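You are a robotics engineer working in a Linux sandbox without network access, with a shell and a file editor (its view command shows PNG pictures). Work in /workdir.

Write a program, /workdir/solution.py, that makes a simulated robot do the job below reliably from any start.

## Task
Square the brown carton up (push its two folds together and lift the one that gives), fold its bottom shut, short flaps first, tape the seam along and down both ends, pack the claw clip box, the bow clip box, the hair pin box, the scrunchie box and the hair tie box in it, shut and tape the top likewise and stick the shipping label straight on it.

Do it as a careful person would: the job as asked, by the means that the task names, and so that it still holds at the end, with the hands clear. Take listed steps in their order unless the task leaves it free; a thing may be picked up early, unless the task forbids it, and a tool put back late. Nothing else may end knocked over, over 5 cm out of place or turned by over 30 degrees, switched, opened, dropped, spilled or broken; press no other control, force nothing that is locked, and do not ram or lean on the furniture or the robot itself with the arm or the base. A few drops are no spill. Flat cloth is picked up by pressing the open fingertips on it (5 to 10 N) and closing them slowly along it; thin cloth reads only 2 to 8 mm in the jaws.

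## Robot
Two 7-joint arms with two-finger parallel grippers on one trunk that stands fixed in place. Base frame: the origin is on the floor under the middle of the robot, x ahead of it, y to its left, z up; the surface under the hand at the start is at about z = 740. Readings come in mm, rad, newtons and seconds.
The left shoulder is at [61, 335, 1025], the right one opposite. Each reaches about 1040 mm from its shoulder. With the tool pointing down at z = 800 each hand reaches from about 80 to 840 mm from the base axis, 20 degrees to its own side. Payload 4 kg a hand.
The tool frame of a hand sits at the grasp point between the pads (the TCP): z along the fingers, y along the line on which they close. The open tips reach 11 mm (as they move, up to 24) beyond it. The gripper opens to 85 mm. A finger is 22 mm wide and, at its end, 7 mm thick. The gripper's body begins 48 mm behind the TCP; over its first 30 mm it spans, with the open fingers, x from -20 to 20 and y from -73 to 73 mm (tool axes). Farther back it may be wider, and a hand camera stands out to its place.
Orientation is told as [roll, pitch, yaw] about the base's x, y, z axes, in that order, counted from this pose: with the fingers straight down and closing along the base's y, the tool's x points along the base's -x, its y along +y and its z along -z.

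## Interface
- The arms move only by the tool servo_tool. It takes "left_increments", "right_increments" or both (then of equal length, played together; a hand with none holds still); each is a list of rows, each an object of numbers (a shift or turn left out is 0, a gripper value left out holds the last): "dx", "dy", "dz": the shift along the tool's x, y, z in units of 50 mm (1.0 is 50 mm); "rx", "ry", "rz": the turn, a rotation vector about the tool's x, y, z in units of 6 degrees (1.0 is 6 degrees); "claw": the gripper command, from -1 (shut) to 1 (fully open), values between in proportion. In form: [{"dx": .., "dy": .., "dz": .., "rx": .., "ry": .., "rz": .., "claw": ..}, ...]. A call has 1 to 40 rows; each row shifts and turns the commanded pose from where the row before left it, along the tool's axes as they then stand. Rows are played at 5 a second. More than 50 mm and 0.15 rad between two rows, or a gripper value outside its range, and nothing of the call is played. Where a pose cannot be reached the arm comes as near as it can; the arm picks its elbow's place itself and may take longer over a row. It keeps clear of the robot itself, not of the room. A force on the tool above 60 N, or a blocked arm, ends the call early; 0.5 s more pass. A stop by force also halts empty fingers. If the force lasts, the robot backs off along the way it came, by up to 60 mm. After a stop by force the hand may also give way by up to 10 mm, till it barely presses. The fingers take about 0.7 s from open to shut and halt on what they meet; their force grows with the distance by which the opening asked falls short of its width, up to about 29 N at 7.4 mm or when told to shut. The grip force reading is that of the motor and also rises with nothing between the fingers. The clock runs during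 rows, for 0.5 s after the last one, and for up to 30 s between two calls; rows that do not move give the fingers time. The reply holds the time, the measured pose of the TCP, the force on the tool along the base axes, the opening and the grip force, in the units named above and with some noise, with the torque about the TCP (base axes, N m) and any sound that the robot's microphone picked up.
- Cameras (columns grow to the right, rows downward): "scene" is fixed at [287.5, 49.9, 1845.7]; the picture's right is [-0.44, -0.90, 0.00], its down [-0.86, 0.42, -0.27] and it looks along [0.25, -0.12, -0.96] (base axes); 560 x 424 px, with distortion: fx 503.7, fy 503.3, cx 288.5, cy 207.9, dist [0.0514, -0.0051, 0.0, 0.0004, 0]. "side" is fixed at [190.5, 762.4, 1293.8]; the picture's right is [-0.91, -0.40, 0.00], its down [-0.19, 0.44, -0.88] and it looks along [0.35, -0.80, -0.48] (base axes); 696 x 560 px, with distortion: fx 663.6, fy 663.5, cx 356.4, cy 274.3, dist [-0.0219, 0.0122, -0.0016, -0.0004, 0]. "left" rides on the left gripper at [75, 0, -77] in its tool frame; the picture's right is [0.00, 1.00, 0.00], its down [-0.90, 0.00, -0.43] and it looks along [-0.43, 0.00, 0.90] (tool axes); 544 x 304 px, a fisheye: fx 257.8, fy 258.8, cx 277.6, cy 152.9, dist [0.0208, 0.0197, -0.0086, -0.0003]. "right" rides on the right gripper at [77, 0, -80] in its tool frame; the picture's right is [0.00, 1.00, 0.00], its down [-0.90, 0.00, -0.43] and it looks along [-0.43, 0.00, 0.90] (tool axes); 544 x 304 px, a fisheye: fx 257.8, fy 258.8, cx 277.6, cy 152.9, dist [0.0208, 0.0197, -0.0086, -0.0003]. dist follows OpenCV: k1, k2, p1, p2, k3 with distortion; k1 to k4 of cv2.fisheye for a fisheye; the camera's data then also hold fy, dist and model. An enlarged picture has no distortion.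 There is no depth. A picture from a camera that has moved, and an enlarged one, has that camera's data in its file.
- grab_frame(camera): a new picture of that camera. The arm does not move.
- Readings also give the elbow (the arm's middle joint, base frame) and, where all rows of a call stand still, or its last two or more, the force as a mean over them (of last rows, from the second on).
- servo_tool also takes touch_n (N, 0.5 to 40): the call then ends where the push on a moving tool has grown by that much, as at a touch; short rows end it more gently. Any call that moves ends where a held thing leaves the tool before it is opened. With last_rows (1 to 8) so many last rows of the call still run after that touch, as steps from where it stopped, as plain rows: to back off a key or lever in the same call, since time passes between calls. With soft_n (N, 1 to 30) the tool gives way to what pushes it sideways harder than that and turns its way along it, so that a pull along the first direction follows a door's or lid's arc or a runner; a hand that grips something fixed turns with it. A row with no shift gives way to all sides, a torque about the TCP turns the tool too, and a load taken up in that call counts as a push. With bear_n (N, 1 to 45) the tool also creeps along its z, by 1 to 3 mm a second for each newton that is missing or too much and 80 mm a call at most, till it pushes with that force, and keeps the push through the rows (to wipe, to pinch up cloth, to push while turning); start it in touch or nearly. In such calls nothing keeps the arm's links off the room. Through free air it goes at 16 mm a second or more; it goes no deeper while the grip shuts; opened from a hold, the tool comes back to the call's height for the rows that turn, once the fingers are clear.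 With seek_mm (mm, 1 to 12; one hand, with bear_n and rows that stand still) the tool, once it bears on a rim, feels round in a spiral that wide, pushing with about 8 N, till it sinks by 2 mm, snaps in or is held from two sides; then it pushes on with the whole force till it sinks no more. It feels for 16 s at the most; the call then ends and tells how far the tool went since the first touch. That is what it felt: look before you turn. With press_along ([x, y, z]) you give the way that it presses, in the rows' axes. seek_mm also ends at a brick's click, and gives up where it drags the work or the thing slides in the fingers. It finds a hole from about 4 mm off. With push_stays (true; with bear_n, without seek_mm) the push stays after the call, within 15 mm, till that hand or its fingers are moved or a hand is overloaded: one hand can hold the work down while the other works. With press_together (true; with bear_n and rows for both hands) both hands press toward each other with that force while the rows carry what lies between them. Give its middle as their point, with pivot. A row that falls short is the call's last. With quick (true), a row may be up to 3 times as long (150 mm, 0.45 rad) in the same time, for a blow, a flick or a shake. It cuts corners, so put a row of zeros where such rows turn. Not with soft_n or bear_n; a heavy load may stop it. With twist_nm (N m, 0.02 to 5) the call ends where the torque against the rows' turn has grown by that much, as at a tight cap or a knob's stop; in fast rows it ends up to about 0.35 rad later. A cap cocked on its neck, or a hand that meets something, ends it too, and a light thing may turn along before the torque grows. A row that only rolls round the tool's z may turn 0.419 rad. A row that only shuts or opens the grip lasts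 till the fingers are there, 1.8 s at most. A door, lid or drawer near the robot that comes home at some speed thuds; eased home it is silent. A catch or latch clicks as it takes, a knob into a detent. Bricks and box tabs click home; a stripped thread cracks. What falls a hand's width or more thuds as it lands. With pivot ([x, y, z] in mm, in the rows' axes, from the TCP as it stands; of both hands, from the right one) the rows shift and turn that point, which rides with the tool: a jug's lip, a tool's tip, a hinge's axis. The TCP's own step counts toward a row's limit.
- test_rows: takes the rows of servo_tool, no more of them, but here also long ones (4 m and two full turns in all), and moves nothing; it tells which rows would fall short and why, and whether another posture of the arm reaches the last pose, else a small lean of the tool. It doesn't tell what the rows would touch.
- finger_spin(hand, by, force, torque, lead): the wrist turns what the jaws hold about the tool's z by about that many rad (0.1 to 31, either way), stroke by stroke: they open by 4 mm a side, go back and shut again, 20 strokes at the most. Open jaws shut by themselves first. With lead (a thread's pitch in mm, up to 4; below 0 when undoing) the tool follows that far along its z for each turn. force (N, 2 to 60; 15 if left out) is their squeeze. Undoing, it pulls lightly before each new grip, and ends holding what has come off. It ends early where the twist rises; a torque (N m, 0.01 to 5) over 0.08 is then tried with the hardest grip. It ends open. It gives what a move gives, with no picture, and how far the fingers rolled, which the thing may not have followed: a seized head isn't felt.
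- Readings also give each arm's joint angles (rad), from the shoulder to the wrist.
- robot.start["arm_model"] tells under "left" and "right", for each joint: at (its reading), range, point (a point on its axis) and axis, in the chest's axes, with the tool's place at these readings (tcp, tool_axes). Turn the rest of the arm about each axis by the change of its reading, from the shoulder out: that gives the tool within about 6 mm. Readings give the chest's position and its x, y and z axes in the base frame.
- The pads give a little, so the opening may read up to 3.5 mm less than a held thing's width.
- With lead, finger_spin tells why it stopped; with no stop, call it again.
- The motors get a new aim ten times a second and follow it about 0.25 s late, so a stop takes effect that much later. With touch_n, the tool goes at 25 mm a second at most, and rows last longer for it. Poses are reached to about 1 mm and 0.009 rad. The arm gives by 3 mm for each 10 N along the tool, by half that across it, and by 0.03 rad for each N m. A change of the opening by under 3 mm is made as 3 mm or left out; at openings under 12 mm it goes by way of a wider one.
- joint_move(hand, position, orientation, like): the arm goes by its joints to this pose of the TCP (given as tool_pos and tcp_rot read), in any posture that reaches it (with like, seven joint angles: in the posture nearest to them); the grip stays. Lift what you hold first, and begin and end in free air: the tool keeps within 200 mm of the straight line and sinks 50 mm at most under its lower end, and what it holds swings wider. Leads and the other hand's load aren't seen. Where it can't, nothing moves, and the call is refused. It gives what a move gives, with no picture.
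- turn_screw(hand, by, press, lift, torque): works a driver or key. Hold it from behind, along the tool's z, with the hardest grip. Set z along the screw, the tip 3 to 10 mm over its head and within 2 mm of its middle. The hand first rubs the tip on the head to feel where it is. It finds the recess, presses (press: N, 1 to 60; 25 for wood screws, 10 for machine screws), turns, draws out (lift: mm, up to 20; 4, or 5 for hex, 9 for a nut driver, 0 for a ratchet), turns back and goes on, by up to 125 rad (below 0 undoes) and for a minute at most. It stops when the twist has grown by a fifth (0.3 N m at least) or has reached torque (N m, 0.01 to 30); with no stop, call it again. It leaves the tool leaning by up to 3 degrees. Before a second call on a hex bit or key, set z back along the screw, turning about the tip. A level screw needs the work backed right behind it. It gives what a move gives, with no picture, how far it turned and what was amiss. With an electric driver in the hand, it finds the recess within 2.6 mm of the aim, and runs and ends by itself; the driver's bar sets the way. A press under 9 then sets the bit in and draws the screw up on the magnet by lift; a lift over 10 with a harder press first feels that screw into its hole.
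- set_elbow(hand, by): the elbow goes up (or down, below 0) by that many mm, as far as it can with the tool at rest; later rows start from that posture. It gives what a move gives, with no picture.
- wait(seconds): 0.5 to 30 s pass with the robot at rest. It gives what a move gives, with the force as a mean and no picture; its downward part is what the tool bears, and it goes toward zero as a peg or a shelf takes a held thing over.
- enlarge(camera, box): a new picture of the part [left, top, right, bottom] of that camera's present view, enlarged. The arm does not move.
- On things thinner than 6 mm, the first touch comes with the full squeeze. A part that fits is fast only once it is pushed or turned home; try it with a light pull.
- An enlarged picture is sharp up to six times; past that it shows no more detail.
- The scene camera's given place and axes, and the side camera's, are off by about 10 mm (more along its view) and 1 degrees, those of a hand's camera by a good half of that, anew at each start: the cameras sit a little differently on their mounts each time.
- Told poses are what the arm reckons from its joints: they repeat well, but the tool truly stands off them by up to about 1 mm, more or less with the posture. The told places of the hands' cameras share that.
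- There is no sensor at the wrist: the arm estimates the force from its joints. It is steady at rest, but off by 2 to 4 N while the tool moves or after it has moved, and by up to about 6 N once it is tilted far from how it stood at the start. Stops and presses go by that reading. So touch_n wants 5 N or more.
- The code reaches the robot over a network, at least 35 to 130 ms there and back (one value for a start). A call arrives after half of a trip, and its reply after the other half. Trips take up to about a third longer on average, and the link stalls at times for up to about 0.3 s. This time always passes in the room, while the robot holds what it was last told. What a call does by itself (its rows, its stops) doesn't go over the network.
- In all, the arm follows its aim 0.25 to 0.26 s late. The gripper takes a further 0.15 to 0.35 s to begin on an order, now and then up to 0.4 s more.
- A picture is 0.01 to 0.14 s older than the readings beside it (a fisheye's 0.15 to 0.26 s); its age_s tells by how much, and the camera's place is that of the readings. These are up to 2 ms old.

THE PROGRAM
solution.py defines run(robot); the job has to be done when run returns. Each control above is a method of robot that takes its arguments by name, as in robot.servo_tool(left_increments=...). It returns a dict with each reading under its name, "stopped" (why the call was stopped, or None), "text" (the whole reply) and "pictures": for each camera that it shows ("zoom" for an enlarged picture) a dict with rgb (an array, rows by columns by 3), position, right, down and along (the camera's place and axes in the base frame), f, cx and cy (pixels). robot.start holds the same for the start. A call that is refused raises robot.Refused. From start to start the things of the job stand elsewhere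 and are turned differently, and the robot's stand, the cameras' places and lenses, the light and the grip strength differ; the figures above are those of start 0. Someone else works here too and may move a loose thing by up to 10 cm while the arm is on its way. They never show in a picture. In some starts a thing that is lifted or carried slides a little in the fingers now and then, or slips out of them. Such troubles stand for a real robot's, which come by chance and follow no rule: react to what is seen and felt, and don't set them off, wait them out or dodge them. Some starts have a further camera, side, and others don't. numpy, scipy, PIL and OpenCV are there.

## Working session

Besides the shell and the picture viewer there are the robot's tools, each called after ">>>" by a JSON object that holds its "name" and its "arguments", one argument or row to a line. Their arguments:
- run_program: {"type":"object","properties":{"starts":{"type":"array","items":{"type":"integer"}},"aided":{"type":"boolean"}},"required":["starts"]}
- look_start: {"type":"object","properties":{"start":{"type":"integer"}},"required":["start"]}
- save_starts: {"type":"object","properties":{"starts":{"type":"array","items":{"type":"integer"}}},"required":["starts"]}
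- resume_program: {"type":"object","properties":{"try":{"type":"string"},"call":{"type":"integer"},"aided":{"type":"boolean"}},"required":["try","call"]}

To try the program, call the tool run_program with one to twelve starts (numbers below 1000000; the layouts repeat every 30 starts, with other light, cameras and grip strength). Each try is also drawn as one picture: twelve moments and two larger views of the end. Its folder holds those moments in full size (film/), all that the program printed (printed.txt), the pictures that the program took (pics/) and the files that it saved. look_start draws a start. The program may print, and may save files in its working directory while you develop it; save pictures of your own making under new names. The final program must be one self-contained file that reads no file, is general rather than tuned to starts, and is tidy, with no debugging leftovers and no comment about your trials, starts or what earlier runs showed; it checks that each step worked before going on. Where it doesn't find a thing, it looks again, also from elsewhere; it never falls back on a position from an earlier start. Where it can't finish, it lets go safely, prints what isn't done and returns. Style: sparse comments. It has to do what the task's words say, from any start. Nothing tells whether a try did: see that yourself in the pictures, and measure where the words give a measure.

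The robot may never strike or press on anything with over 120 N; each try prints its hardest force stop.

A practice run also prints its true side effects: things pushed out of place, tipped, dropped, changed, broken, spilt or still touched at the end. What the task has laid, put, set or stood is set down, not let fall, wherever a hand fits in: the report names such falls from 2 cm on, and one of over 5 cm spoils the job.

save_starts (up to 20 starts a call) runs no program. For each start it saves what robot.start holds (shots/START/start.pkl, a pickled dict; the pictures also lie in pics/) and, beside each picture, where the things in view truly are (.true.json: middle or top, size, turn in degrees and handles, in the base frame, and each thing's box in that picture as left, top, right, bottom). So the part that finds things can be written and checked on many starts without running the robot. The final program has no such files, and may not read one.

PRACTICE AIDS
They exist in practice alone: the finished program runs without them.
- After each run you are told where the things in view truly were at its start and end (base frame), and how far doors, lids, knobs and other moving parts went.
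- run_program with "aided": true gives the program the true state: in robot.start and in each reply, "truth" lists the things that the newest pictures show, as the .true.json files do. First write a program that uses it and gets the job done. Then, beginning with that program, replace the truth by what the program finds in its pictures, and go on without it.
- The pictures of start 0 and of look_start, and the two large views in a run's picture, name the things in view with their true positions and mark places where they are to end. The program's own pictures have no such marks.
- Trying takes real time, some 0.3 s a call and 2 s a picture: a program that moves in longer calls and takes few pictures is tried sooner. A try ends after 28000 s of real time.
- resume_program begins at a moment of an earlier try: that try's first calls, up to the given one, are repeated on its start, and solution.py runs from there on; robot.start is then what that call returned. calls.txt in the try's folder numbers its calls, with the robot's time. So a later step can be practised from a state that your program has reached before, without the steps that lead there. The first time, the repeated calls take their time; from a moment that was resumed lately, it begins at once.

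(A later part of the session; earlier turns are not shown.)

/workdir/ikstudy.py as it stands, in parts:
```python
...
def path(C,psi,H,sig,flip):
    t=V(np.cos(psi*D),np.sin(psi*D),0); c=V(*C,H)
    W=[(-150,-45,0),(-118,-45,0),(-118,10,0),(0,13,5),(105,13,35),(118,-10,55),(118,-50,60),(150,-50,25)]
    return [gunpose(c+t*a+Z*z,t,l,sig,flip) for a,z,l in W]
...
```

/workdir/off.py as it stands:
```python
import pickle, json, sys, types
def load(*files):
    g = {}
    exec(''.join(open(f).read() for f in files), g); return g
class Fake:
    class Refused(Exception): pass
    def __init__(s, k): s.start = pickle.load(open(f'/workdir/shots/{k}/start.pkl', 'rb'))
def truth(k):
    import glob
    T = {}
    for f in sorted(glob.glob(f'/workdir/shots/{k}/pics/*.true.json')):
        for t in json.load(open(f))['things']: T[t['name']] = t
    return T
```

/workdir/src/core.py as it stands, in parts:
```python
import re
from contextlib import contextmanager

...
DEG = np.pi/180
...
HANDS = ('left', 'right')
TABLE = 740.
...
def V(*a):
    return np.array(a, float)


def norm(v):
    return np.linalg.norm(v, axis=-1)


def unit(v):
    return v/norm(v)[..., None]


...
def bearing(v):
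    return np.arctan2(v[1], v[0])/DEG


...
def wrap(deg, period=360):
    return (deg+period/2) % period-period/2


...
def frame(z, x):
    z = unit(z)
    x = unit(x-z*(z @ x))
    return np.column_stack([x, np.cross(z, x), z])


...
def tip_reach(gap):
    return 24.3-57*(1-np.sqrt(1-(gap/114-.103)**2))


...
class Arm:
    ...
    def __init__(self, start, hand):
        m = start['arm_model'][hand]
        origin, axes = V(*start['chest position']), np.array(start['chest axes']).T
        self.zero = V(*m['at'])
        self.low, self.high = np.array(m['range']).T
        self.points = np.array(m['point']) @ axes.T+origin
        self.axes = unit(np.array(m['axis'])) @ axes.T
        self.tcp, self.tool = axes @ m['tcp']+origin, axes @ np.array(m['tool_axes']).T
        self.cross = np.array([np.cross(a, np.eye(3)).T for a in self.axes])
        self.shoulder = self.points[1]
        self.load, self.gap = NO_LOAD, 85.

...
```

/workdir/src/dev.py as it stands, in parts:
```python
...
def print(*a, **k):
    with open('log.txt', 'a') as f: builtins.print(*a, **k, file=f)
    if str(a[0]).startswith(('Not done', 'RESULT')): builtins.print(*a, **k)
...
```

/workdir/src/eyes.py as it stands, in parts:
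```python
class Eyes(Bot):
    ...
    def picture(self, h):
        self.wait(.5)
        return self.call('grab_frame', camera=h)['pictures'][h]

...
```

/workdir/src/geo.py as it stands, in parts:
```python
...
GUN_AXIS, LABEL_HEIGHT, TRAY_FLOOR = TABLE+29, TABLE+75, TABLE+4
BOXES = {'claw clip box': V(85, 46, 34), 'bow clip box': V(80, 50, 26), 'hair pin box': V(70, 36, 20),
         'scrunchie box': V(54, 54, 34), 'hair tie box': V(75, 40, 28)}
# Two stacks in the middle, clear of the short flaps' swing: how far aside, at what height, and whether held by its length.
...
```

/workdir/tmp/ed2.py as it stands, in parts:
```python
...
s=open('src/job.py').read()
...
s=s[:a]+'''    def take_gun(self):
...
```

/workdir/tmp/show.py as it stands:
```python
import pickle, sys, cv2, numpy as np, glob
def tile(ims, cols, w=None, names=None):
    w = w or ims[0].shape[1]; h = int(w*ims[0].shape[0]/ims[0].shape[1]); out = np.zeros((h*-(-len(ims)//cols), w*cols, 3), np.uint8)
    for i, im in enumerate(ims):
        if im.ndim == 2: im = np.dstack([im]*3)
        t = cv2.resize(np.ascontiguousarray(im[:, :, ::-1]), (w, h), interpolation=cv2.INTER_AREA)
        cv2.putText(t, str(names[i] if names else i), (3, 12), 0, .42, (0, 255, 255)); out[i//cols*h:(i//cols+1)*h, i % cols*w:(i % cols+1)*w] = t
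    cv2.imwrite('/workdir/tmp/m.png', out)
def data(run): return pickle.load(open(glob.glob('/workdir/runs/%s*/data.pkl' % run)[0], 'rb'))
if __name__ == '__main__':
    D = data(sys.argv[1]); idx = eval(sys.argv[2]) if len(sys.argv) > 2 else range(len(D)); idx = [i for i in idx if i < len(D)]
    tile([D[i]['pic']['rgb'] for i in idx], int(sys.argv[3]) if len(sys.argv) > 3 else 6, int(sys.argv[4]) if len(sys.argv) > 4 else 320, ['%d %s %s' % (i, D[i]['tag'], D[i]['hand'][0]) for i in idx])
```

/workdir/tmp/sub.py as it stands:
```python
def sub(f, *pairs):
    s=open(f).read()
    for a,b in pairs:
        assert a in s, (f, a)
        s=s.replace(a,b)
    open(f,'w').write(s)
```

View /workdir/tmp/m.png

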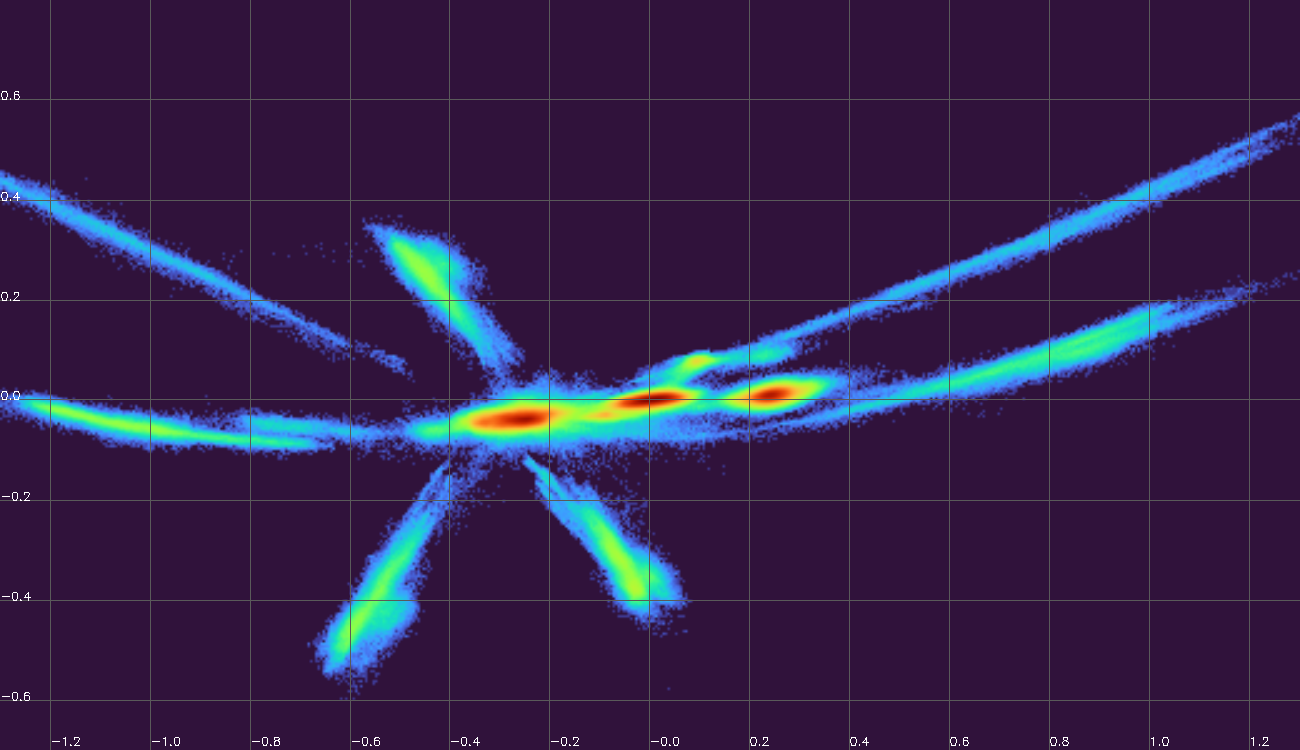

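```bash
cd /workdir
cat > src/vision.py <<'EOF'


# Hue and its tolerance, least and most strength of colour, all told from the grey that goes with the table's wood.
COLOURS = {'grey': (0, 360, -1, .15), 'wood': (8, 25, .15, .4), 'card': (5, 11, .4, 9), 'tape': (2, 11, .75, 9),
           'blue': (182, 14, .25, 9), 'claw clip box': (233, 25, .17, 9), 'bow clip box': (-53, 25, .15, 9),
           'hair pin box': (156, 14, .25, 9), 'scrunchie box': (22, 8, .5, 9), 'hair tie box': (118, 22, .14, 9)}
MAP_CORNER, MAP_CELL = V(120, -860, 0), 3.
MAP = MAP_CORNER+MAP_CELL*np.moveaxis(np.mgrid[:340, :560, :1][..., 0], 0, -1)


def block(x, y, z):
    return V(*[(a, b, c) for a in x for b in y for c in z])


def cuboid(size):
    return block(*np.outer(size, (-.5, .5)))


def drum(x, y, radius, z):
    return V(*[(x+radius*np.cos(a), y+radius*np.sin(a), c) for a in np.arange(32)*np.pi/16 for c in z])


def ramp(x, width):
    return np.clip(.5+x/width, 0, 1)


class View:
    """A hand camera's picture, the rays of its pixels and their colours."""

    def __init__(self, picture, pose, gap):
        self.rgb, self.pose, self.gap = picture['rgb'], pose, gap
        self.told = picture['position'], np.column_stack([picture[k] for k in ('right', 'down', 'along')])
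        self.focus, self.centre, self.bend = V(picture['f'], picture['fy']), V(picture['cx'], picture['cy']), V(*picture['dist'])
        self.local = self.unbend(np.dstack(np.indices(self.rgb.shape[:2])[::-1]))
        r, g, b = np.log(cv2.GaussianBlur(np.float32(self.rgb), (0, 0), .8)+3).transpose(2, 0, 1)
        self.light, self.tint = (r+g+b)/3, r-b+1j*(g-(r+b)/2)
        self.settle(np.zeros(6), 0, 30)

    def unbend(self, pixels):
        d = (pixels-self.centre)/self.focus
        angles = np.linspace(0, 1.3, 200)
        r = norm(d)[..., None]+1e-9
        angle = np.interp(r, angles*np.polyval([*self.bend[::-1], 1], angles**2), angles)
        return np.concatenate([d/r*np.sin(angle), np.cos(angle)], -1)

    def mounted(self, error):
        p, R = self.told
        return p+R @ error[:3], R @ Rotation.from_rotvec(error[3:]*DEG).as_matrix()

    def settle(self, error, wood, margin=3):
        """Takes the error of the camera's mount and the tint of the wood into account."""
        self.place, self.axes = self.mounted(error)
        self.rays = np.float32(self.local @ self.axes.T)
        colour = self.tint-wood+(.28+.04j)
        self.hue, self.strength = np.angle(colour)/DEG, np.abs(colour)
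        half, (p, R) = self.gap/2, self.pose
        finger = block((-12, 12), (half, half+15), (-20, tip_reach(self.gap))), block((-20, 20), (half/2, half/5+66), (-48, -18))
        self.clear = self.outside([p+(part*(1, side, 1)) @ R.T for part in finger for side in (1, -1)], self.rays) > margin
        self.clear &= self.light > 2.5

    def outside(self, parts, rays):
        """How many pixels each ray passes outside of these convex parts."""
        nearest = np.inf
        for part in parts:
            d = unit(part-self.place)
            flat = d @ frame(d.mean(0), self.axes[:, 0]+.3*self.axes[:, 1])
            rim = d[cv2.convexHull(np.float32(flat[:, :2]/flat[:, 2:]), returnPoints=False)[:, 0]]
            normals = np.cross(np.roll(rim, -1, 0), rim)
            nearest = np.minimum(nearest, (np.float32(unit(normals)) @ rays.reshape(-1, 3).T).max(0))
        return self.focus[0]*nearest.reshape(rays.shape[:-1])

    def share(self, *colours):
        total = 0
        for hue, tolerance, least, most in map(COLOURS.get, colours):
            total += np.minimum.reduce([ramp(tolerance-np.abs(wrap(self.hue-hue)), 6),
                                        ramp(self.strength-least, .1), ramp(most-self.strength, .1)])
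        return np.minimum(total, 1)

    def pixels(self, P):
        d = (P-self.place) @ self.axes
        r = norm(d[..., :2])[..., None]+1e-9
        angle = np.minimum(np.arctan2(r, d[..., 2:]), 1.3)
        return np.float32(self.centre+self.focus*d[..., :2]/r*angle*np.polyval([*self.bend[::-1], 1], angle**2))

    def sample(self, image, P):
        return cv2.remap(np.float32(image), self.pixels(P).reshape(len(P), -1, 2), None, cv2.INTER_LINEAR).reshape(P.shape[:-1])


def wood_tint(views):
    """The commonest tint among the lighter pixels around the middle of the table."""
    tints = np.concatenate([v.tint[v.clear & (v.light > np.percentile(v.light, 60))][::23] for v in views])
    wood = np.median(tints.real)+1j*np.median(tints.imag)
    for reach in (.12, .12, .07, .07, .07):
        wood = tints[np.abs(tints-wood) < reach].mean()
    return wood


def mount_error(views):
    """The shift and turn of the camera on its mount that make the rays to matching details meet."""
    table = V(200, -720, TABLE+20)+np.moveaxis(np.mgrid[:750, :1340, :1][..., 0], 0, -1)
    sift, details, matches = cv2.SIFT_create(1500, contrastThreshold=.012), [], []
    for v in views:
        good = v.sample(v.clear & (v.rays[..., 2] < -.5), table) > .99
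        grey = v.sample(v.rgb.mean(2), table)
        points, looks = sift.detectAndCompute(np.uint8(np.clip(grey*140/np.median(grey[good]), 0, 255)),
                                              cv2.erode(np.uint8(good), np.ones((9, 9))))
        P = table[0, 0]+V(*[(k.pt[1]-.25, k.pt[0]-.25, 0) for k in points])
        details.append((P, looks, unit(P-v.place) @ v.axes))
    for (i, (P, looks, a)), (j, (Q, others, b)) in combinations(enumerate(details), 2):
        for m, second in cv2.BFMatcher().knnMatch(looks, others, k=2):
            if m.distance < .75*second.distance and norm(P[m.queryIdx]-Q[m.trainIdx]) < 150:
                matches.append((i, j, a[m.queryIdx], b[m.trainIdx]))
    i, j, a, b = map(np.array, zip(*matches))

    def misses(error):
        p, R = map(np.array, zip(*[v.mounted(error) for v in views]))
        normal = unit(np.cross(np.einsum('nij,nj->ni', R[i], a), np.einsum('nij,nj->ni', R[j], b)))
        return ((p[i]-p[j])*normal).sum(1)

    error = np.zeros(6)
    for gate in (25, 6, 2.5):
        keep = np.abs(misses(error)) < gate
        error = least_squares(lambda e: np.r_[misses(e)[keep], e/V(3, 3, 3, .35, .35, .35)], error, loss='soft_l1', f_scale=gate/4).x
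    return error


def chart(views, image, z):
    """A map of the table at the height z with the mean of what the views show there."""
    total = weight = 0
    for v in views:
        steep = v.clear*np.maximum(-v.rays[..., 2], 0)**4
        total, weight = total+v.sample(image(v)*steep, MAP+z*Z), weight+v.sample(steep, MAP+z*Z)
    return total/(weight+.005)


def patches(mask):
    """The area, middle and long side's yaw of each patch on a map."""
    mask = cv2.morphologyEx(cv2.morphologyEx(np.uint8(mask), cv2.MORPH_CLOSE, np.ones((3, 3))), cv2.MORPH_OPEN, np.ones((3, 3)))
    found = []
    for outline in cv2.findContours(mask, cv2.RETR_EXTERNAL, cv2.CHAIN_APPROX_SIMPLE)[0]:
        a, b, c, _ = MAP_CORNER+MAP_CELL*np.c_[cv2.boxPoints(cv2.minAreaRect(outline))[:, ::-1], np.zeros(4)]
        found.append((cv2.contourArea(outline)*MAP_CELL**2, (a+c)/2, bearing(max(a-b, c-b, key=norm))))
    return found


def fit(views, layers, model, guess, spread, widths=(10, 10, 5, 2.5, 1.2)):
    """Moves a model until its outlines lie on those in the views; also tells how well they agree.

    The model gives convex parts for each layer; a layer names its own colours and those that surely aren't its.
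    """
    sheets = []
    for v in views:
        for k, (own, foreign) in enumerate(layers):
            seen = v.share(*own)
            sheets.append((v, k, seen, v.clear & (seen+v.share(*foreign) > .6)))

    def near_outlines(x, width):
        step, parts, picked = max(1, int(width/2)), model(x), []
        for v, k, seen, known in sheets:
            rays, size = v.rays[::step, ::step], 2*int(2.5*width/step)+1
            inside = np.uint8(v.outside(parts[k], rays) < .7)
            band = (cv2.morphologyEx(inside, cv2.MORPH_GRADIENT, np.ones((size, size))) > 0) & known[::step, ::step]
            skip = band.sum()//1500+1
            picked.append((v, k, rays[band][::skip], seen[::step, ::step][band][::skip], step*np.sqrt(skip*width/10)))
        return picked

    def misfit(x, picked, width):
        parts = model(x)
        return [.5-.5*np.tanh(v.outside(parts[k], rays)/width)-seen for v, k, rays, seen, _ in picked]

    def costs(x, picked, width):
        return np.concatenate([m*p[-1]/max(1, width/1.5)**2 for m, p in zip(misfit(x, picked, width), picked)]+[(x-guess)/spread])

    x = guess = V(*guess)
    for width in widths:
        picked = near_outlines(x, width)
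        for _ in range(5):
            here = costs(x, picked, width)
            slopes = [(costs(x+d, picked, width)-here)/.1 for d in .1*np.eye(len(x))]
            x = x-np.linalg.lstsq(np.transpose(slopes), here, rcond=None)[0]
    wrong = np.abs(np.concatenate(misfit(x, near_outlines(x, 2.5), .5)))
    return x, 1-(wrong.sum()+20)/(len(wrong)+40)
EOF
sed -i 's/^from contextlib import contextmanager/from contextlib import contextmanager\nfrom itertools import combinations/' src/core.py
cat > tmp/vt.py <<'EOF'
import sys, time, os; sys.path[:0]=['tmp','.']
from show import *
from off import load
G=load('src/core.py','src/geo.py','src/vision.py',*(['src/shapes.py'] if os.path.exists('src/shapes.py') else [])); globals().update(G)
np.set_printoptions(precision=1, suppress=True, linewidth=200)
RUNS=[f[5:].split('/')[0] for f in sorted(glob.glob('runs/05[5-9]*/data.pkl'))]
def raw(d): return View(d['pic'],d['pose'],d['gap'])
def cal(run):
    f='tmp/cal_%s.pkl'%run
    if not os.path.exists(f):
        D=data(run); C={}
        for h in HANDS:
            vs=[raw(d) for d in D if d['tag']=='survey' and d['hand']==h]; C[h]=mount_error(vs),wood_tint(vs)
        pickle.dump(C,open(f,'wb'))
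    return pickle.load(open(f,'rb'))
def view(d,C):
    v=raw(d); v.settle(*C[d['hand']]); return v
def overlay(v,parts,colour=(0,255,0),im=None,k=2):
    im=cv2.resize(np.uint8(np.clip(v.rgb*1.4,0,255)),None,fx=k,fy=k,interpolation=cv2.INTER_CUBIC) if im is None else im
    D=cv2.resize(np.float32(v.outside(parts,v.rays)),None,fx=k,fy=k); im[np.abs(D)<.3]=colour; return im
EOF
cat > tmp/v1.py <<'EOF'
from vt import *
for run in RUNS:
    t=time.time(); C=cal(run); D=data(run); print(run,'%.0fs'%(time.time()-t),*[(C[h][0],np.round(C[h][1],2)) for h in HANDS],end=' ')
    for h in HANDS:
        w=[]
        for d in D[::3]:
            if d['hand']!=h: continue
            v=view(d,C); m=v.clear&(np.abs(v.tint-C[h][1])<.12)
            if m.sum()>15000: w.append(np.median(v.tint[m].real)-C[h][1].real)
        print('%.2f..%.2f'%(min(w),max(w)),end=' ')
    print()
D=data('059_start41'); C=cal('059_start41'); ims=[]
for i in (0,13,18,35,36,58):
    v=view(D[i],C); im=np.uint8(np.clip(v.rgb*1.5,0,255)); im[~v.clear,0]+=80; ims.append(im)
tile(ims,3)
EOF
python3 tmp/v1.py
```

```text
055_start0 4s (array([  0.7,  -0.8, 421.5,  -0.7,  -0.6,  -0. ]), np.complex64(0.4+0.06j)) (array([  0.4,   0.3, 420.1,   0.7,   0.5,   0. ]), np.complex64(0.4+0.06j)) -0.01..0.02 -0.00..0.02 
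056_start61 4s (array([ -0.4,   0.5, 420.8,   0.1,  -0.3,  -0. ]), np.complex64(0.29+0.04j)) (array([ -0.1,  -0.7, 423. ,  -0.4,   0.5,  -0. ]), np.complex64(0.29+0.05j)) -0.00..0.01 -0.00..0.00 
056_start62 4s (array([ -0.1,   0.4, 421.7,  -0.3,   0.3,  -0. ]), np.complex64(0.27+0.06j)) (array([  0.9,   0.1, 420.4,   0.6,  17.3,  -0. ]), np.complex64(0.44+0.04j)) 0.00..0.01 -0.00..0.00 
056_start64 4s (array([ -1. ,   1.1, 419.3,   0.2,  -8.4,   0. ]), np.complex64(0.51+0.03j)) (array([ -0. ,   0.1, 423.5,   0.7,   0. ,  -0. ]), np.complex64(0.46+0.04j)) -0.01..-0.01 -0.00..0.01 
056_start67 4s (array([  0. ,   0.6, 422.1,   0. ,   0.1,  -0. ]), np.complex64(0.33+0.05j)) (array([  0.5,   0.5, 419.9,   0. ,  -0. ,   0. ]), np.complex64(0.38+0.04j)) -0.00..0.01 -0.01..0.00 
059_start31 4s (array([ -0.6,  -0.3, 422.5,  -0.4,   0.6,  -0. ]), np.complex64(0.4+0.05j)) (array([ -0.3,   1. , 421.9,   0. ,  -2.8,  -0. ]), np.complex64(0.43+0.04j)) 0.00..0.01 -0.02..0.00 
059_start32 4s (array([  0.2,  -0.1, 272.7,  -0.1,  -0.1,   0. ]), np.complex64(0.32+0.07j)) (array([ -0.6,   0.4, 423.5,   0.1,  17.7,   0. ]), np.complex64(0.42+0.06j)) 0.00..0.01 -0.00..0.00 
059_start33 4s (array([  0.7,  -0.1, 422.6,  -0.1,   0.6,  -0. ]), np.complex64(0.36+0.01j)) (array([  0.7,   1.5, 424.1,   0. ,   0.2,   0. ]), np.complex64(0.33+0.04j)) -0.00..0.02 -0.01..0.01 
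059_start38 4s (array([ -0.1,   0.2, 422.2,   1.4,  -0. ,  -0. ]), np.complex64(0.21+0.04j)) (array([  0.1,  -0.1, 419. ,  -0.1,  -0.5,   0. ]), np.complex64(0.4+0.01j)) -0.00..0.00 -0.00..-0.00 
059_start41 4s (array([ -1. ,   0.3, 420.2,   0. ,  -0.2,  -0. ]), np.complex64(0.38+0.04j)) (array([ -0.1,   0.9, 419. ,  -0.3,   0.5,  -0. ]), np.complex64(0.47+0.03j)) -0.01..0.02 -0.03..0.02 
059_start45 4s (array([  0.2,   0.3, 421.4,   2.4,  -0.3,   0. ]), np.complex64(0.35+0.04j)) (array([  0.9,   0.9, 418.6,   0.6,  -0.2,   0. ]), np.complex64(0.4+0.04j)) -0.01..0.02 -0.01..0.00 
059_start51 4s (array([  0.2,  -0.5, 420.2,  -0.8,   0.8,  -0. ]), np.complex64(0.18+0.08j)) (array([ -0.4,  -0.4, 424.9,   0.6,  -0.3,   0. ]), np.complex64(0.4+0.06j)) -0.01..0.01 -0.03..0.01 
059_start58 4s (array([ -0.5,   1.2, 415.3,   6.9,  -2. ,   0. ]), np.complex64(0.39+0.06j)) (array([  0.3,   0.4, 421.3,  -0.3,  -1.4,  -0. ]), np.complex64(0.42+0.07j)) -0.00..0.01 -0.02..0.00 
```

View /workdir/tmp/m.png

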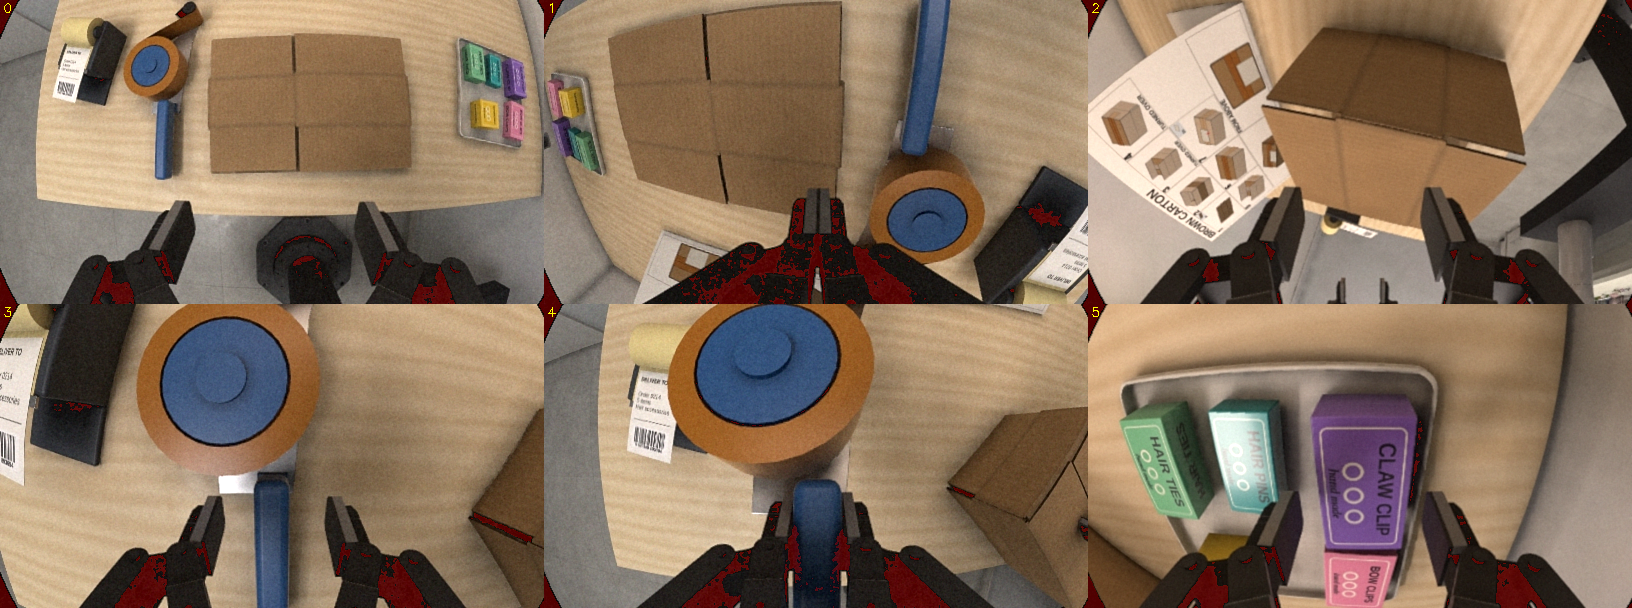

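```bash
cd /workdir && cat > tmp/ed8.py <<'EOF'
from sub import sub
sub('src/vision.py',
("details.append((P, looks, unit(P-v.place) @ v.axes))", "details.append((P, looks, unit(P-v.place) @ v.axes, v.sample(cv2.blur(v.share('wood'), (9, 9)), P) > .8))"),
("for (i, (P, looks, a)), (j, (Q, others, b)) in", "for (i, (P, looks, a, wooden)), (j, (Q, others, b, _)) in"),
("matches.append((i, j, a[m.queryIdx], b[m.trainIdx]))\n    i, j, a, b =", "matches.append((i, j, a[m.queryIdx], b[m.trainIdx], wooden[m.queryIdx]))\n    i, j, a, b, wooden ="),
("""        normal = unit(np.cross(np.einsum('nij,nj->ni', R[i], a), np.einsum('nij,nj->ni', R[j], b)))
        return ((p[i]-p[j])*normal).sum(1)
""", """        c, d = np.einsum('nij,nj->ni', R[i], a), np.einsum('nij,nj->ni', R[j], b)
        apart = p[i]+c*(TABLE-p[i, 2:])/c[:, 2:]-p[j]-d*(TABLE-p[j, 2:])/d[:, 2:]
        return np.r_[(apart*unit(np.cross(c, d))).sum(1)[~wooden], apart[wooden, :2].ravel()]
"""),
("    return error\n", "    if DEBUG: print(len(i), wooden.sum(), keep[:(~wooden).sum()].sum(), keep[(~wooden).sum():].sum()//2, '%.2f %.2f' % (misses(error)[:(~wooden).sum()][keep[:(~wooden).sum()]].std(), misses(error)[(~wooden).sum():][keep[(~wooden).sum():]].std()), end=' | ')\n    return error\n"))
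sub('tmp/vt.py', ("C[h]=mount_error(vs),wood_tint(vs)", "w=wood_tint(vs); [v.settle(np.zeros(6),w,30) for v in vs]; C[h]=mount_error(vs),w"), ("globals().update(G)", "G['DEBUG']=1; globals().update(G)"))
EOF
PYTHONPATH=tmp python3 tmp/ed8.py; rm tmp/cal_*.pkl; sed -i "s/,np.round(C\[h\]\[1\],2)) for/,)[0] for/" tmp/v1.py; python3 tmp/v1.py
```

```text
566 191 375 188 0.86 1.05 | 437 165 272 165 0.61 0.56 | 055_start0 4s [  0.1  -0.4 418.   -0.8   0.5   0. ] [  0.5   0.4 420.2   0.2   1.    0. ] -0.01..0.02 -0.00..0.02 
476 90 386 90 0.77 0.85 | 694 128 560 126 0.73 1.01 | 056_start61 4s [ -0.3   0.5 420.6   0.   -0.4  -0. ] [  0.1  -0.5 421.4  -0.3   0.4  -0. ] -0.00..0.01 -0.00..0.00 
588 122 466 122 0.65 0.79 | 760 164 596 164 0.72 0.76 | 056_start62 4s [ -0.1   0.4 421.2  -0.2   0.2  -0. ] [  0.7  -0.  420.7   1.4   0.9   0. ] 0.00..0.01 -0.00..0.00 
516 124 392 123 0.75 0.89 | 504 203 298 203 0.81 1.07 | 056_start64 4s [ -0.6   0.8 420.4   0.7   0.2  -0. ] [  0.1   0.4 421.9   0.2  -0.    0. ] -0.01..-0.01 -0.00..0.01 
593 220 373 220 0.60 0.86 | 883 148 735 148 0.41 0.44 | 056_start67 4s [  0.1   0.6 422.6   0.    0.2  -0. ] [  0.3   0.4 420.8  -0.2  -0.   -0. ] -0.00..0.01 -0.01..0.00 
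418 28 389 28 0.67 0.95 | 676 119 557 119 0.49 0.85 | 059_start31 4s [ -0.7  -0.3 422.2  -0.6   0.3  -0. ] [ -0.2   0.9 421.6   0.   -2.5  -0. ] 0.00..0.01 -0.02..0.00 
402 132 212 109 0.92 1.13 | 730 182 540 175 0.77 1.03 | 059_start32 4s [ -0.2   0.1 360.7   0.   -0.    0.1] [ -0.4   0.5 421.2   0.1  12.    0. ] 0.00..0.01 -0.00..0.00 
361 106 255 106 0.83 0.86 | 634 131 503 131 0.57 0.71 | 059_start33 4s [  0.5   0.1 422.   -0.2   0.3  -0. ] [  0.7   1.6 423.3   0.1   0.1   0. ] -0.00..0.02 -0.01..0.01 
414 98 315 97 0.81 0.88 | 1111 151 955 149 0.86 0.80 | 059_start38 4s [ -0.3   0.3 421.1   1.1  -0.1   0. ] [  0.1  -0.1 419.8  -0.1  -0.5   0.1] -0.00..0.00 -0.00..-0.00 
335 58 277 58 0.58 0.91 | 785 281 504 281 0.82 0.73 | 059_start41 4s [ -0.9   0.2 420.8   0.1  -0.2  -0. ] [ -0.2   0.7 419.6  -0.    0.6  -0.1] -0.01..0.02 -0.03..0.02 
473 157 316 157 0.68 0.83 | 665 97 560 92 0.73 1.06 | 059_start45 4s [  0.2   0.3 421.6   2.   -0.3   0. ] [  0.6   0.7 418.9   0.4   1.3  -0. ] -0.01..0.02 -0.01..0.00 
662 69 577 66 0.94 0.83 | 492 164 328 164 0.77 0.96 | 059_start51 4s [  0.3  -0.5 421.5  -0.9   0.7  -0.1] [ -0.2  -0.2 423.1   0.9  -0.3   0. ] -0.01..0.01 -0.03..0.01 
619 123 487 120 0.90 1.17 | 581 106 464 101 0.92 1.13 | 059_start58 4s [ -0.2   0.9 417.4   6.9  -0.3  -0. ] [  0.    0.3 420.9  -0.3  -0.9   0. ] -0.00..0.01 -0.02..0.00 
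```

View /workdir/tmp/m.png

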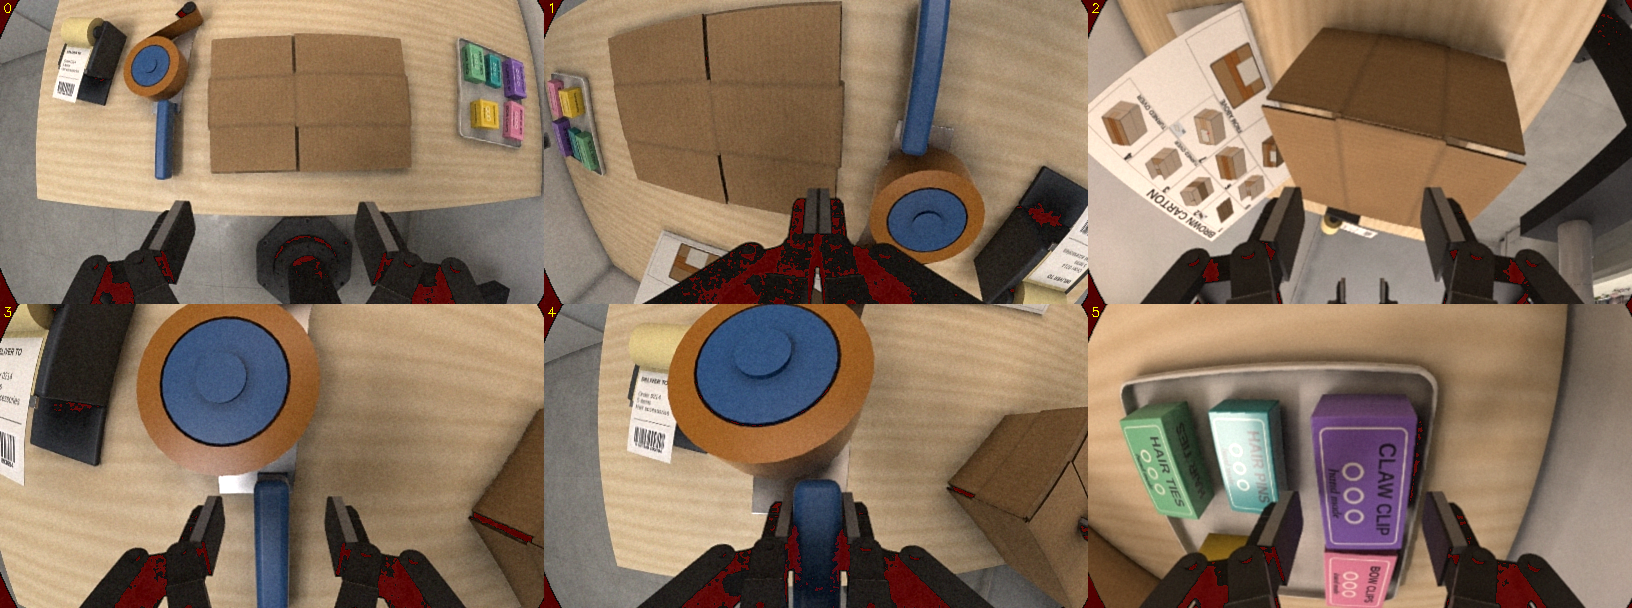

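```bash
cd /workdir && cat > tmp/ed8.py <<'EOF'
from sub import sub
sub('src/vision.py',
("        return np.r_[(apart*unit", "        apart *= 800/(p[i, 2:]+p[j, 2:]-2*TABLE)\n        return np.r_[(apart*unit"))
EOF
PYTHONPATH=tmp python3 tmp/ed8.py; rm tmp/cal_*.pkl; python3 tmp/v1.py
```

```text
566 191 219 119 1.05 1.02 | 437 165 160 85 0.91 1.24 | 055_start0 4s [ 1.6  2.8 -0.5 -0.4  0.4 -1.9] [ 4.3  4.7  0.1 -0.7  0.8 -1.1] -0.00..0.02 0.00..0.02 
476 90 203 36 0.96 1.05 | 694 128 361 68 0.85 1.26 | 056_start61 4s [-4.3 -4.5 -0.  -0.4  0.   0.5] [-0.7 -0.8 -1.6  0.1 -0.  -0.5] 0.00..0.01 -0.00..0.00 
588 122 299 70 0.78 1.13 | 760 164 389 72 0.87 1.00 | 056_start62 4s [ 0.1 -0.  -0.1 -0.2  0.2 -0.6] [-6.1 -7.9  0.   0.5 -0.7  0.1] 0.00..0.01 -0.00..0.00 
516 124 240 67 0.91 1.06 | 504 203 181 107 0.88 1.05 | 056_start64 4s [-0.1 -0.5  0.   0.5 -0.1 -0.2] [-0.5  0.3 -0.2  0.3  0.7 -1.3] -0.00..-0.00 -0.00..0.01 
593 220 233 121 0.95 1.16 | 883 148 445 70 0.90 1.17 | 056_start67 4s [ 0.2  0.5 -0.3 -0.4 -0.2 -2.1] [ 1.4  0.3 -0.2  0.2  0.1 -0.2] -0.00..0.01 -0.01..0.01 
418 28 201 14 1.05 1.42 | 676 119 382 64 0.83 1.13 | 059_start31 4s [-4.1  5.   0.2 -0.2 -0.1 -0.6] [-0.4  1.  -0.2 -0.1 -0.1  0.1] 0.01..0.01 -0.02..0.00 
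402 132 179 82 1.02 1.10 | 730 182 361 107 0.94 1.11 | 059_start32 4s [ 1.8  0.5  0.2 -0.  -0.1  0.3] [ 1.2 -3.4 -0.4  0.   0.4 -1.3] 0.01..0.01 0.00..0.01 
361 106 170 51 0.87 1.12 | 634 131 317 57 0.87 0.97 | 059_start33 4s [ 0.2  0.5 -0.1  0.3 -0.6  0.6] [-1.1  8.8  0.2  0.   0.2  0.1] -0.00..0.02 -0.00..0.02 
414 98 192 54 1.00 1.11 | 1111 151 697 95 0.70 1.08 | 059_start38 4s [ 0.5  0.2  0.4 -0.1  0.2  0.3] [-0.1 -0.3  0.7 -0.1 -0.1 -0.8] 0.00..0.01 0.00..0.00 
335 58 169 26 0.89 1.00 | 785 281 300 143 0.87 1.08 | 059_start41 4s [ 2.  -0.1 -0.1  0.7 -0.1 -0.1] [ 1.3  3.6 -0.2  0.2  0.4 -0.4] -0.01..0.03 -0.03..0.03 
473 157 176 83 0.81 1.07 | 665 97 356 53 0.86 1.14 | 059_start45 4s [ 0.6 -0.5  0.   0.  -0.  -0.3] [ 4.4 -1.7 -0.  -0.1  0.3 -0.1] -0.00..0.02 0.00..0.01 
662 69 405 32 0.99 1.23 | 492 164 199 83 0.92 1.13 | 059_start51 4s [-3.4  4.3 -0.3 -0.7  0.1 -0.4] [ 0.7 -0.8 -0.   0.6  0.8 -0.9] -0.01..0.02 -0.03..0.02 
619 123 289 68 0.88 1.03 | 581 106 326 43 0.89 1.27 | 059_start58 4s [ 0.2  0.8 -0.1 -0.3  0.2 -0.8] [ 0.5 -0.4  0.7 -0.2 -0.1  0.1] 0.00..0.02 -0.01..0.00 
```

View /workdir/tmp/m.png

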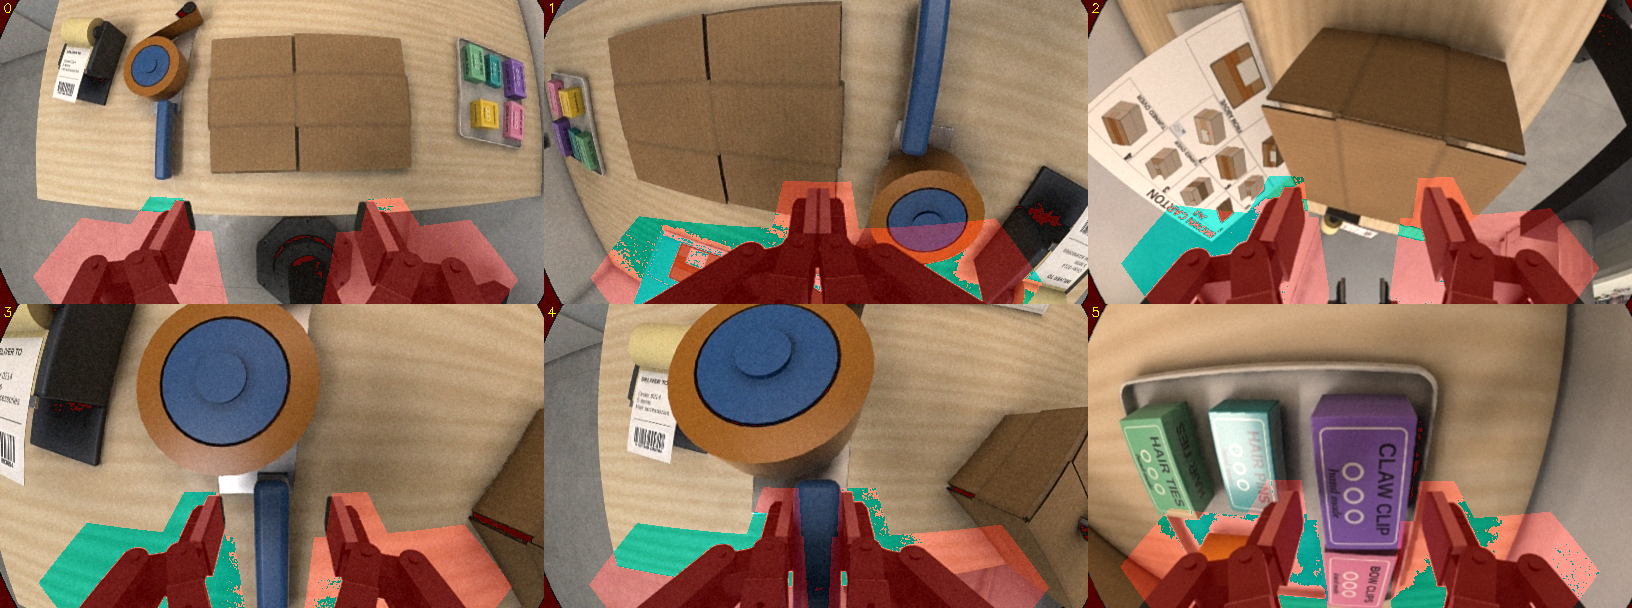

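```bash
cd /workdir && cat > tmp/ed8.py <<'EOF'
from sub import sub
sub('tmp/vt.py', ("w=wood_tint(vs); [", "w=wood_tint(vs); vs+=[raw(d) for d in D[12:] if d['hand']==h and d['pose'][1][2,2]<-.75 and d['pose'][0][2]<1000][:5]; ["))
sub('src/vision.py', ("block((-12, 12), (half, half+15), (-20, tip_reach(self.gap))), block((-20, 20), (half/2, half/5+66), (-48, -18))",
   "block((-11, 11), (half, half+13), (-20, tip_reach(self.gap))), np.r_[block((-14, 14), (half, half+25), [-18]), block((-20, 20), (0, half/5+62), [-55])]"))
EOF
PYTHONPATH=tmp python3 tmp/ed8.py; rm tmp/cal_*.pkl; sed -i 's/im\[~v.clear,0\]+=80/im[~v.clear,2]=160/' tmp/v1.py; python3 tmp/v1.py
```

```text
1653 474 736 245 0.91 1.05 | 1390 452 482 194 0.86 1.15 | 055_start0 7s [  3.3   7.2 -17.4   0.1   0.2  -0.3] [ 4.1  3.5 11.5 -0.8  0.8 -0.2] -0.00..0.02 -0.00..0.02 
1671 430 938 268 0.74 0.99 | 795 133 405 72 0.88 1.18 | 056_start61 5s [-3.2 -4.2 -6.8 -0.4 -0.1  0.5] [-0.7 -0.8 -1.6  0.1 -0.  -0.5] 0.00..0.01 -0.00..0.00 
653 134 344 76 0.79 1.15 | 933 151 477 37 0.87 1.33 | 056_start62 4s [ 0.1 -0.   0.1 -0.2  0.2 -0.4] [ -3.1 -10.1  -0.    0.3  -1.1   1.2] 0.00..0.01 0.00..0.01 
605 164 257 93 0.88 1.02 | 560 238 196 125 0.96 1.00 | 056_start64 4s [-0.2 -0.6 -0.   0.5 -0.1 -0.1] [-0.   0.  -0.2  0.3  0.7 -1.3] -0.00..-0.00 -0.00..0.01 
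1901 562 931 261 0.95 1.18 | 2284 468 882 201 1.23 1.18 | 056_start67 7s [ 2.1  3.8 -0.1  0.1 -0.5  0.1] [ 2.9  1.6 -1.1  0.4 -0.1  0.2] -0.00..0.01 -0.01..0.01 
515 54 229 23 1.00 1.27 | 1173 159 617 74 0.89 1.11 | 059_start31 5s [-4.8  6.  -4.7 -0.1 -0.  -0.1] [-0.5  0.9 -8.4 -0.1 -0.1  0.1] 0.01..0.02 -0.02..0.00 
471 153 213 98 1.00 1.14 | 956 202 502 109 0.82 1.07 | 059_start32 4s [ 1.5  0.1  0.  -0.1 -0.1  0. ] [-0.4 -1.  -0.8  0.3  0.7 -2.7] 0.00..0.01 0.00..0.01 
914 237 368 92 1.06 1.15 | 1203 163 560 66 0.82 1.03 | 059_start33 8s [  0.3  -1.2 -10.4   0.   -0.6   0.1] [-0.9  8.6  7.   0.   0.2  0.3] -0.00..0.02 -0.00..0.02 
867 242 402 113 1.04 1.17 | 2798 286 1922 188 0.72 0.94 | 059_start38 6s [ 0.9  0.2  2.2 -0.1  0.2  0.3] [ 0.  -0.4 -2.4 -0.1 -0.1 -0.2] -0.00..0.01 0.00..0.00 
870 169 394 45 0.95 1.02 | 1470 519 524 186 0.89 1.16 | 059_start41 8s [  1.8  -0.1 -12.6   0.7  -0.1  -0.2] [ 1.3  3.9  5.9  0.2  0.4 -0. ] -0.01..0.02 -0.01..0.03 
1380 442 482 210 1.06 1.08 | 924 132 418 68 1.00 1.09 | 059_start45 7s [ 0.9 -0.6 -3.6 -0.  -0.  -0.4] [ 2.9 -0.8  4.9  0.   0.5 -0.9] -0.00..0.02 -0.00..0.00 
1130 166 597 56 0.88 1.24 | 1078 286 375 113 0.92 1.10 | 059_start51 9s [-4.4  5.7 -6.7 -0.5  0.2  0. ] [ 1.7 -3.   1.4  0.2  0.7  0.1] -0.00..0.02 -0.03..0.01 
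1446 285 697 139 1.00 1.14 | 1017 128 512 49 1.01 1.41 | 059_start58 7s [ 1.7  2.6 -9.  -0.1 -0.1 -0.1] [ 0.6 -0.9 -7.5 -0.3 -0.1  0.1] 0.00..0.01 -0.01..0.00 
```

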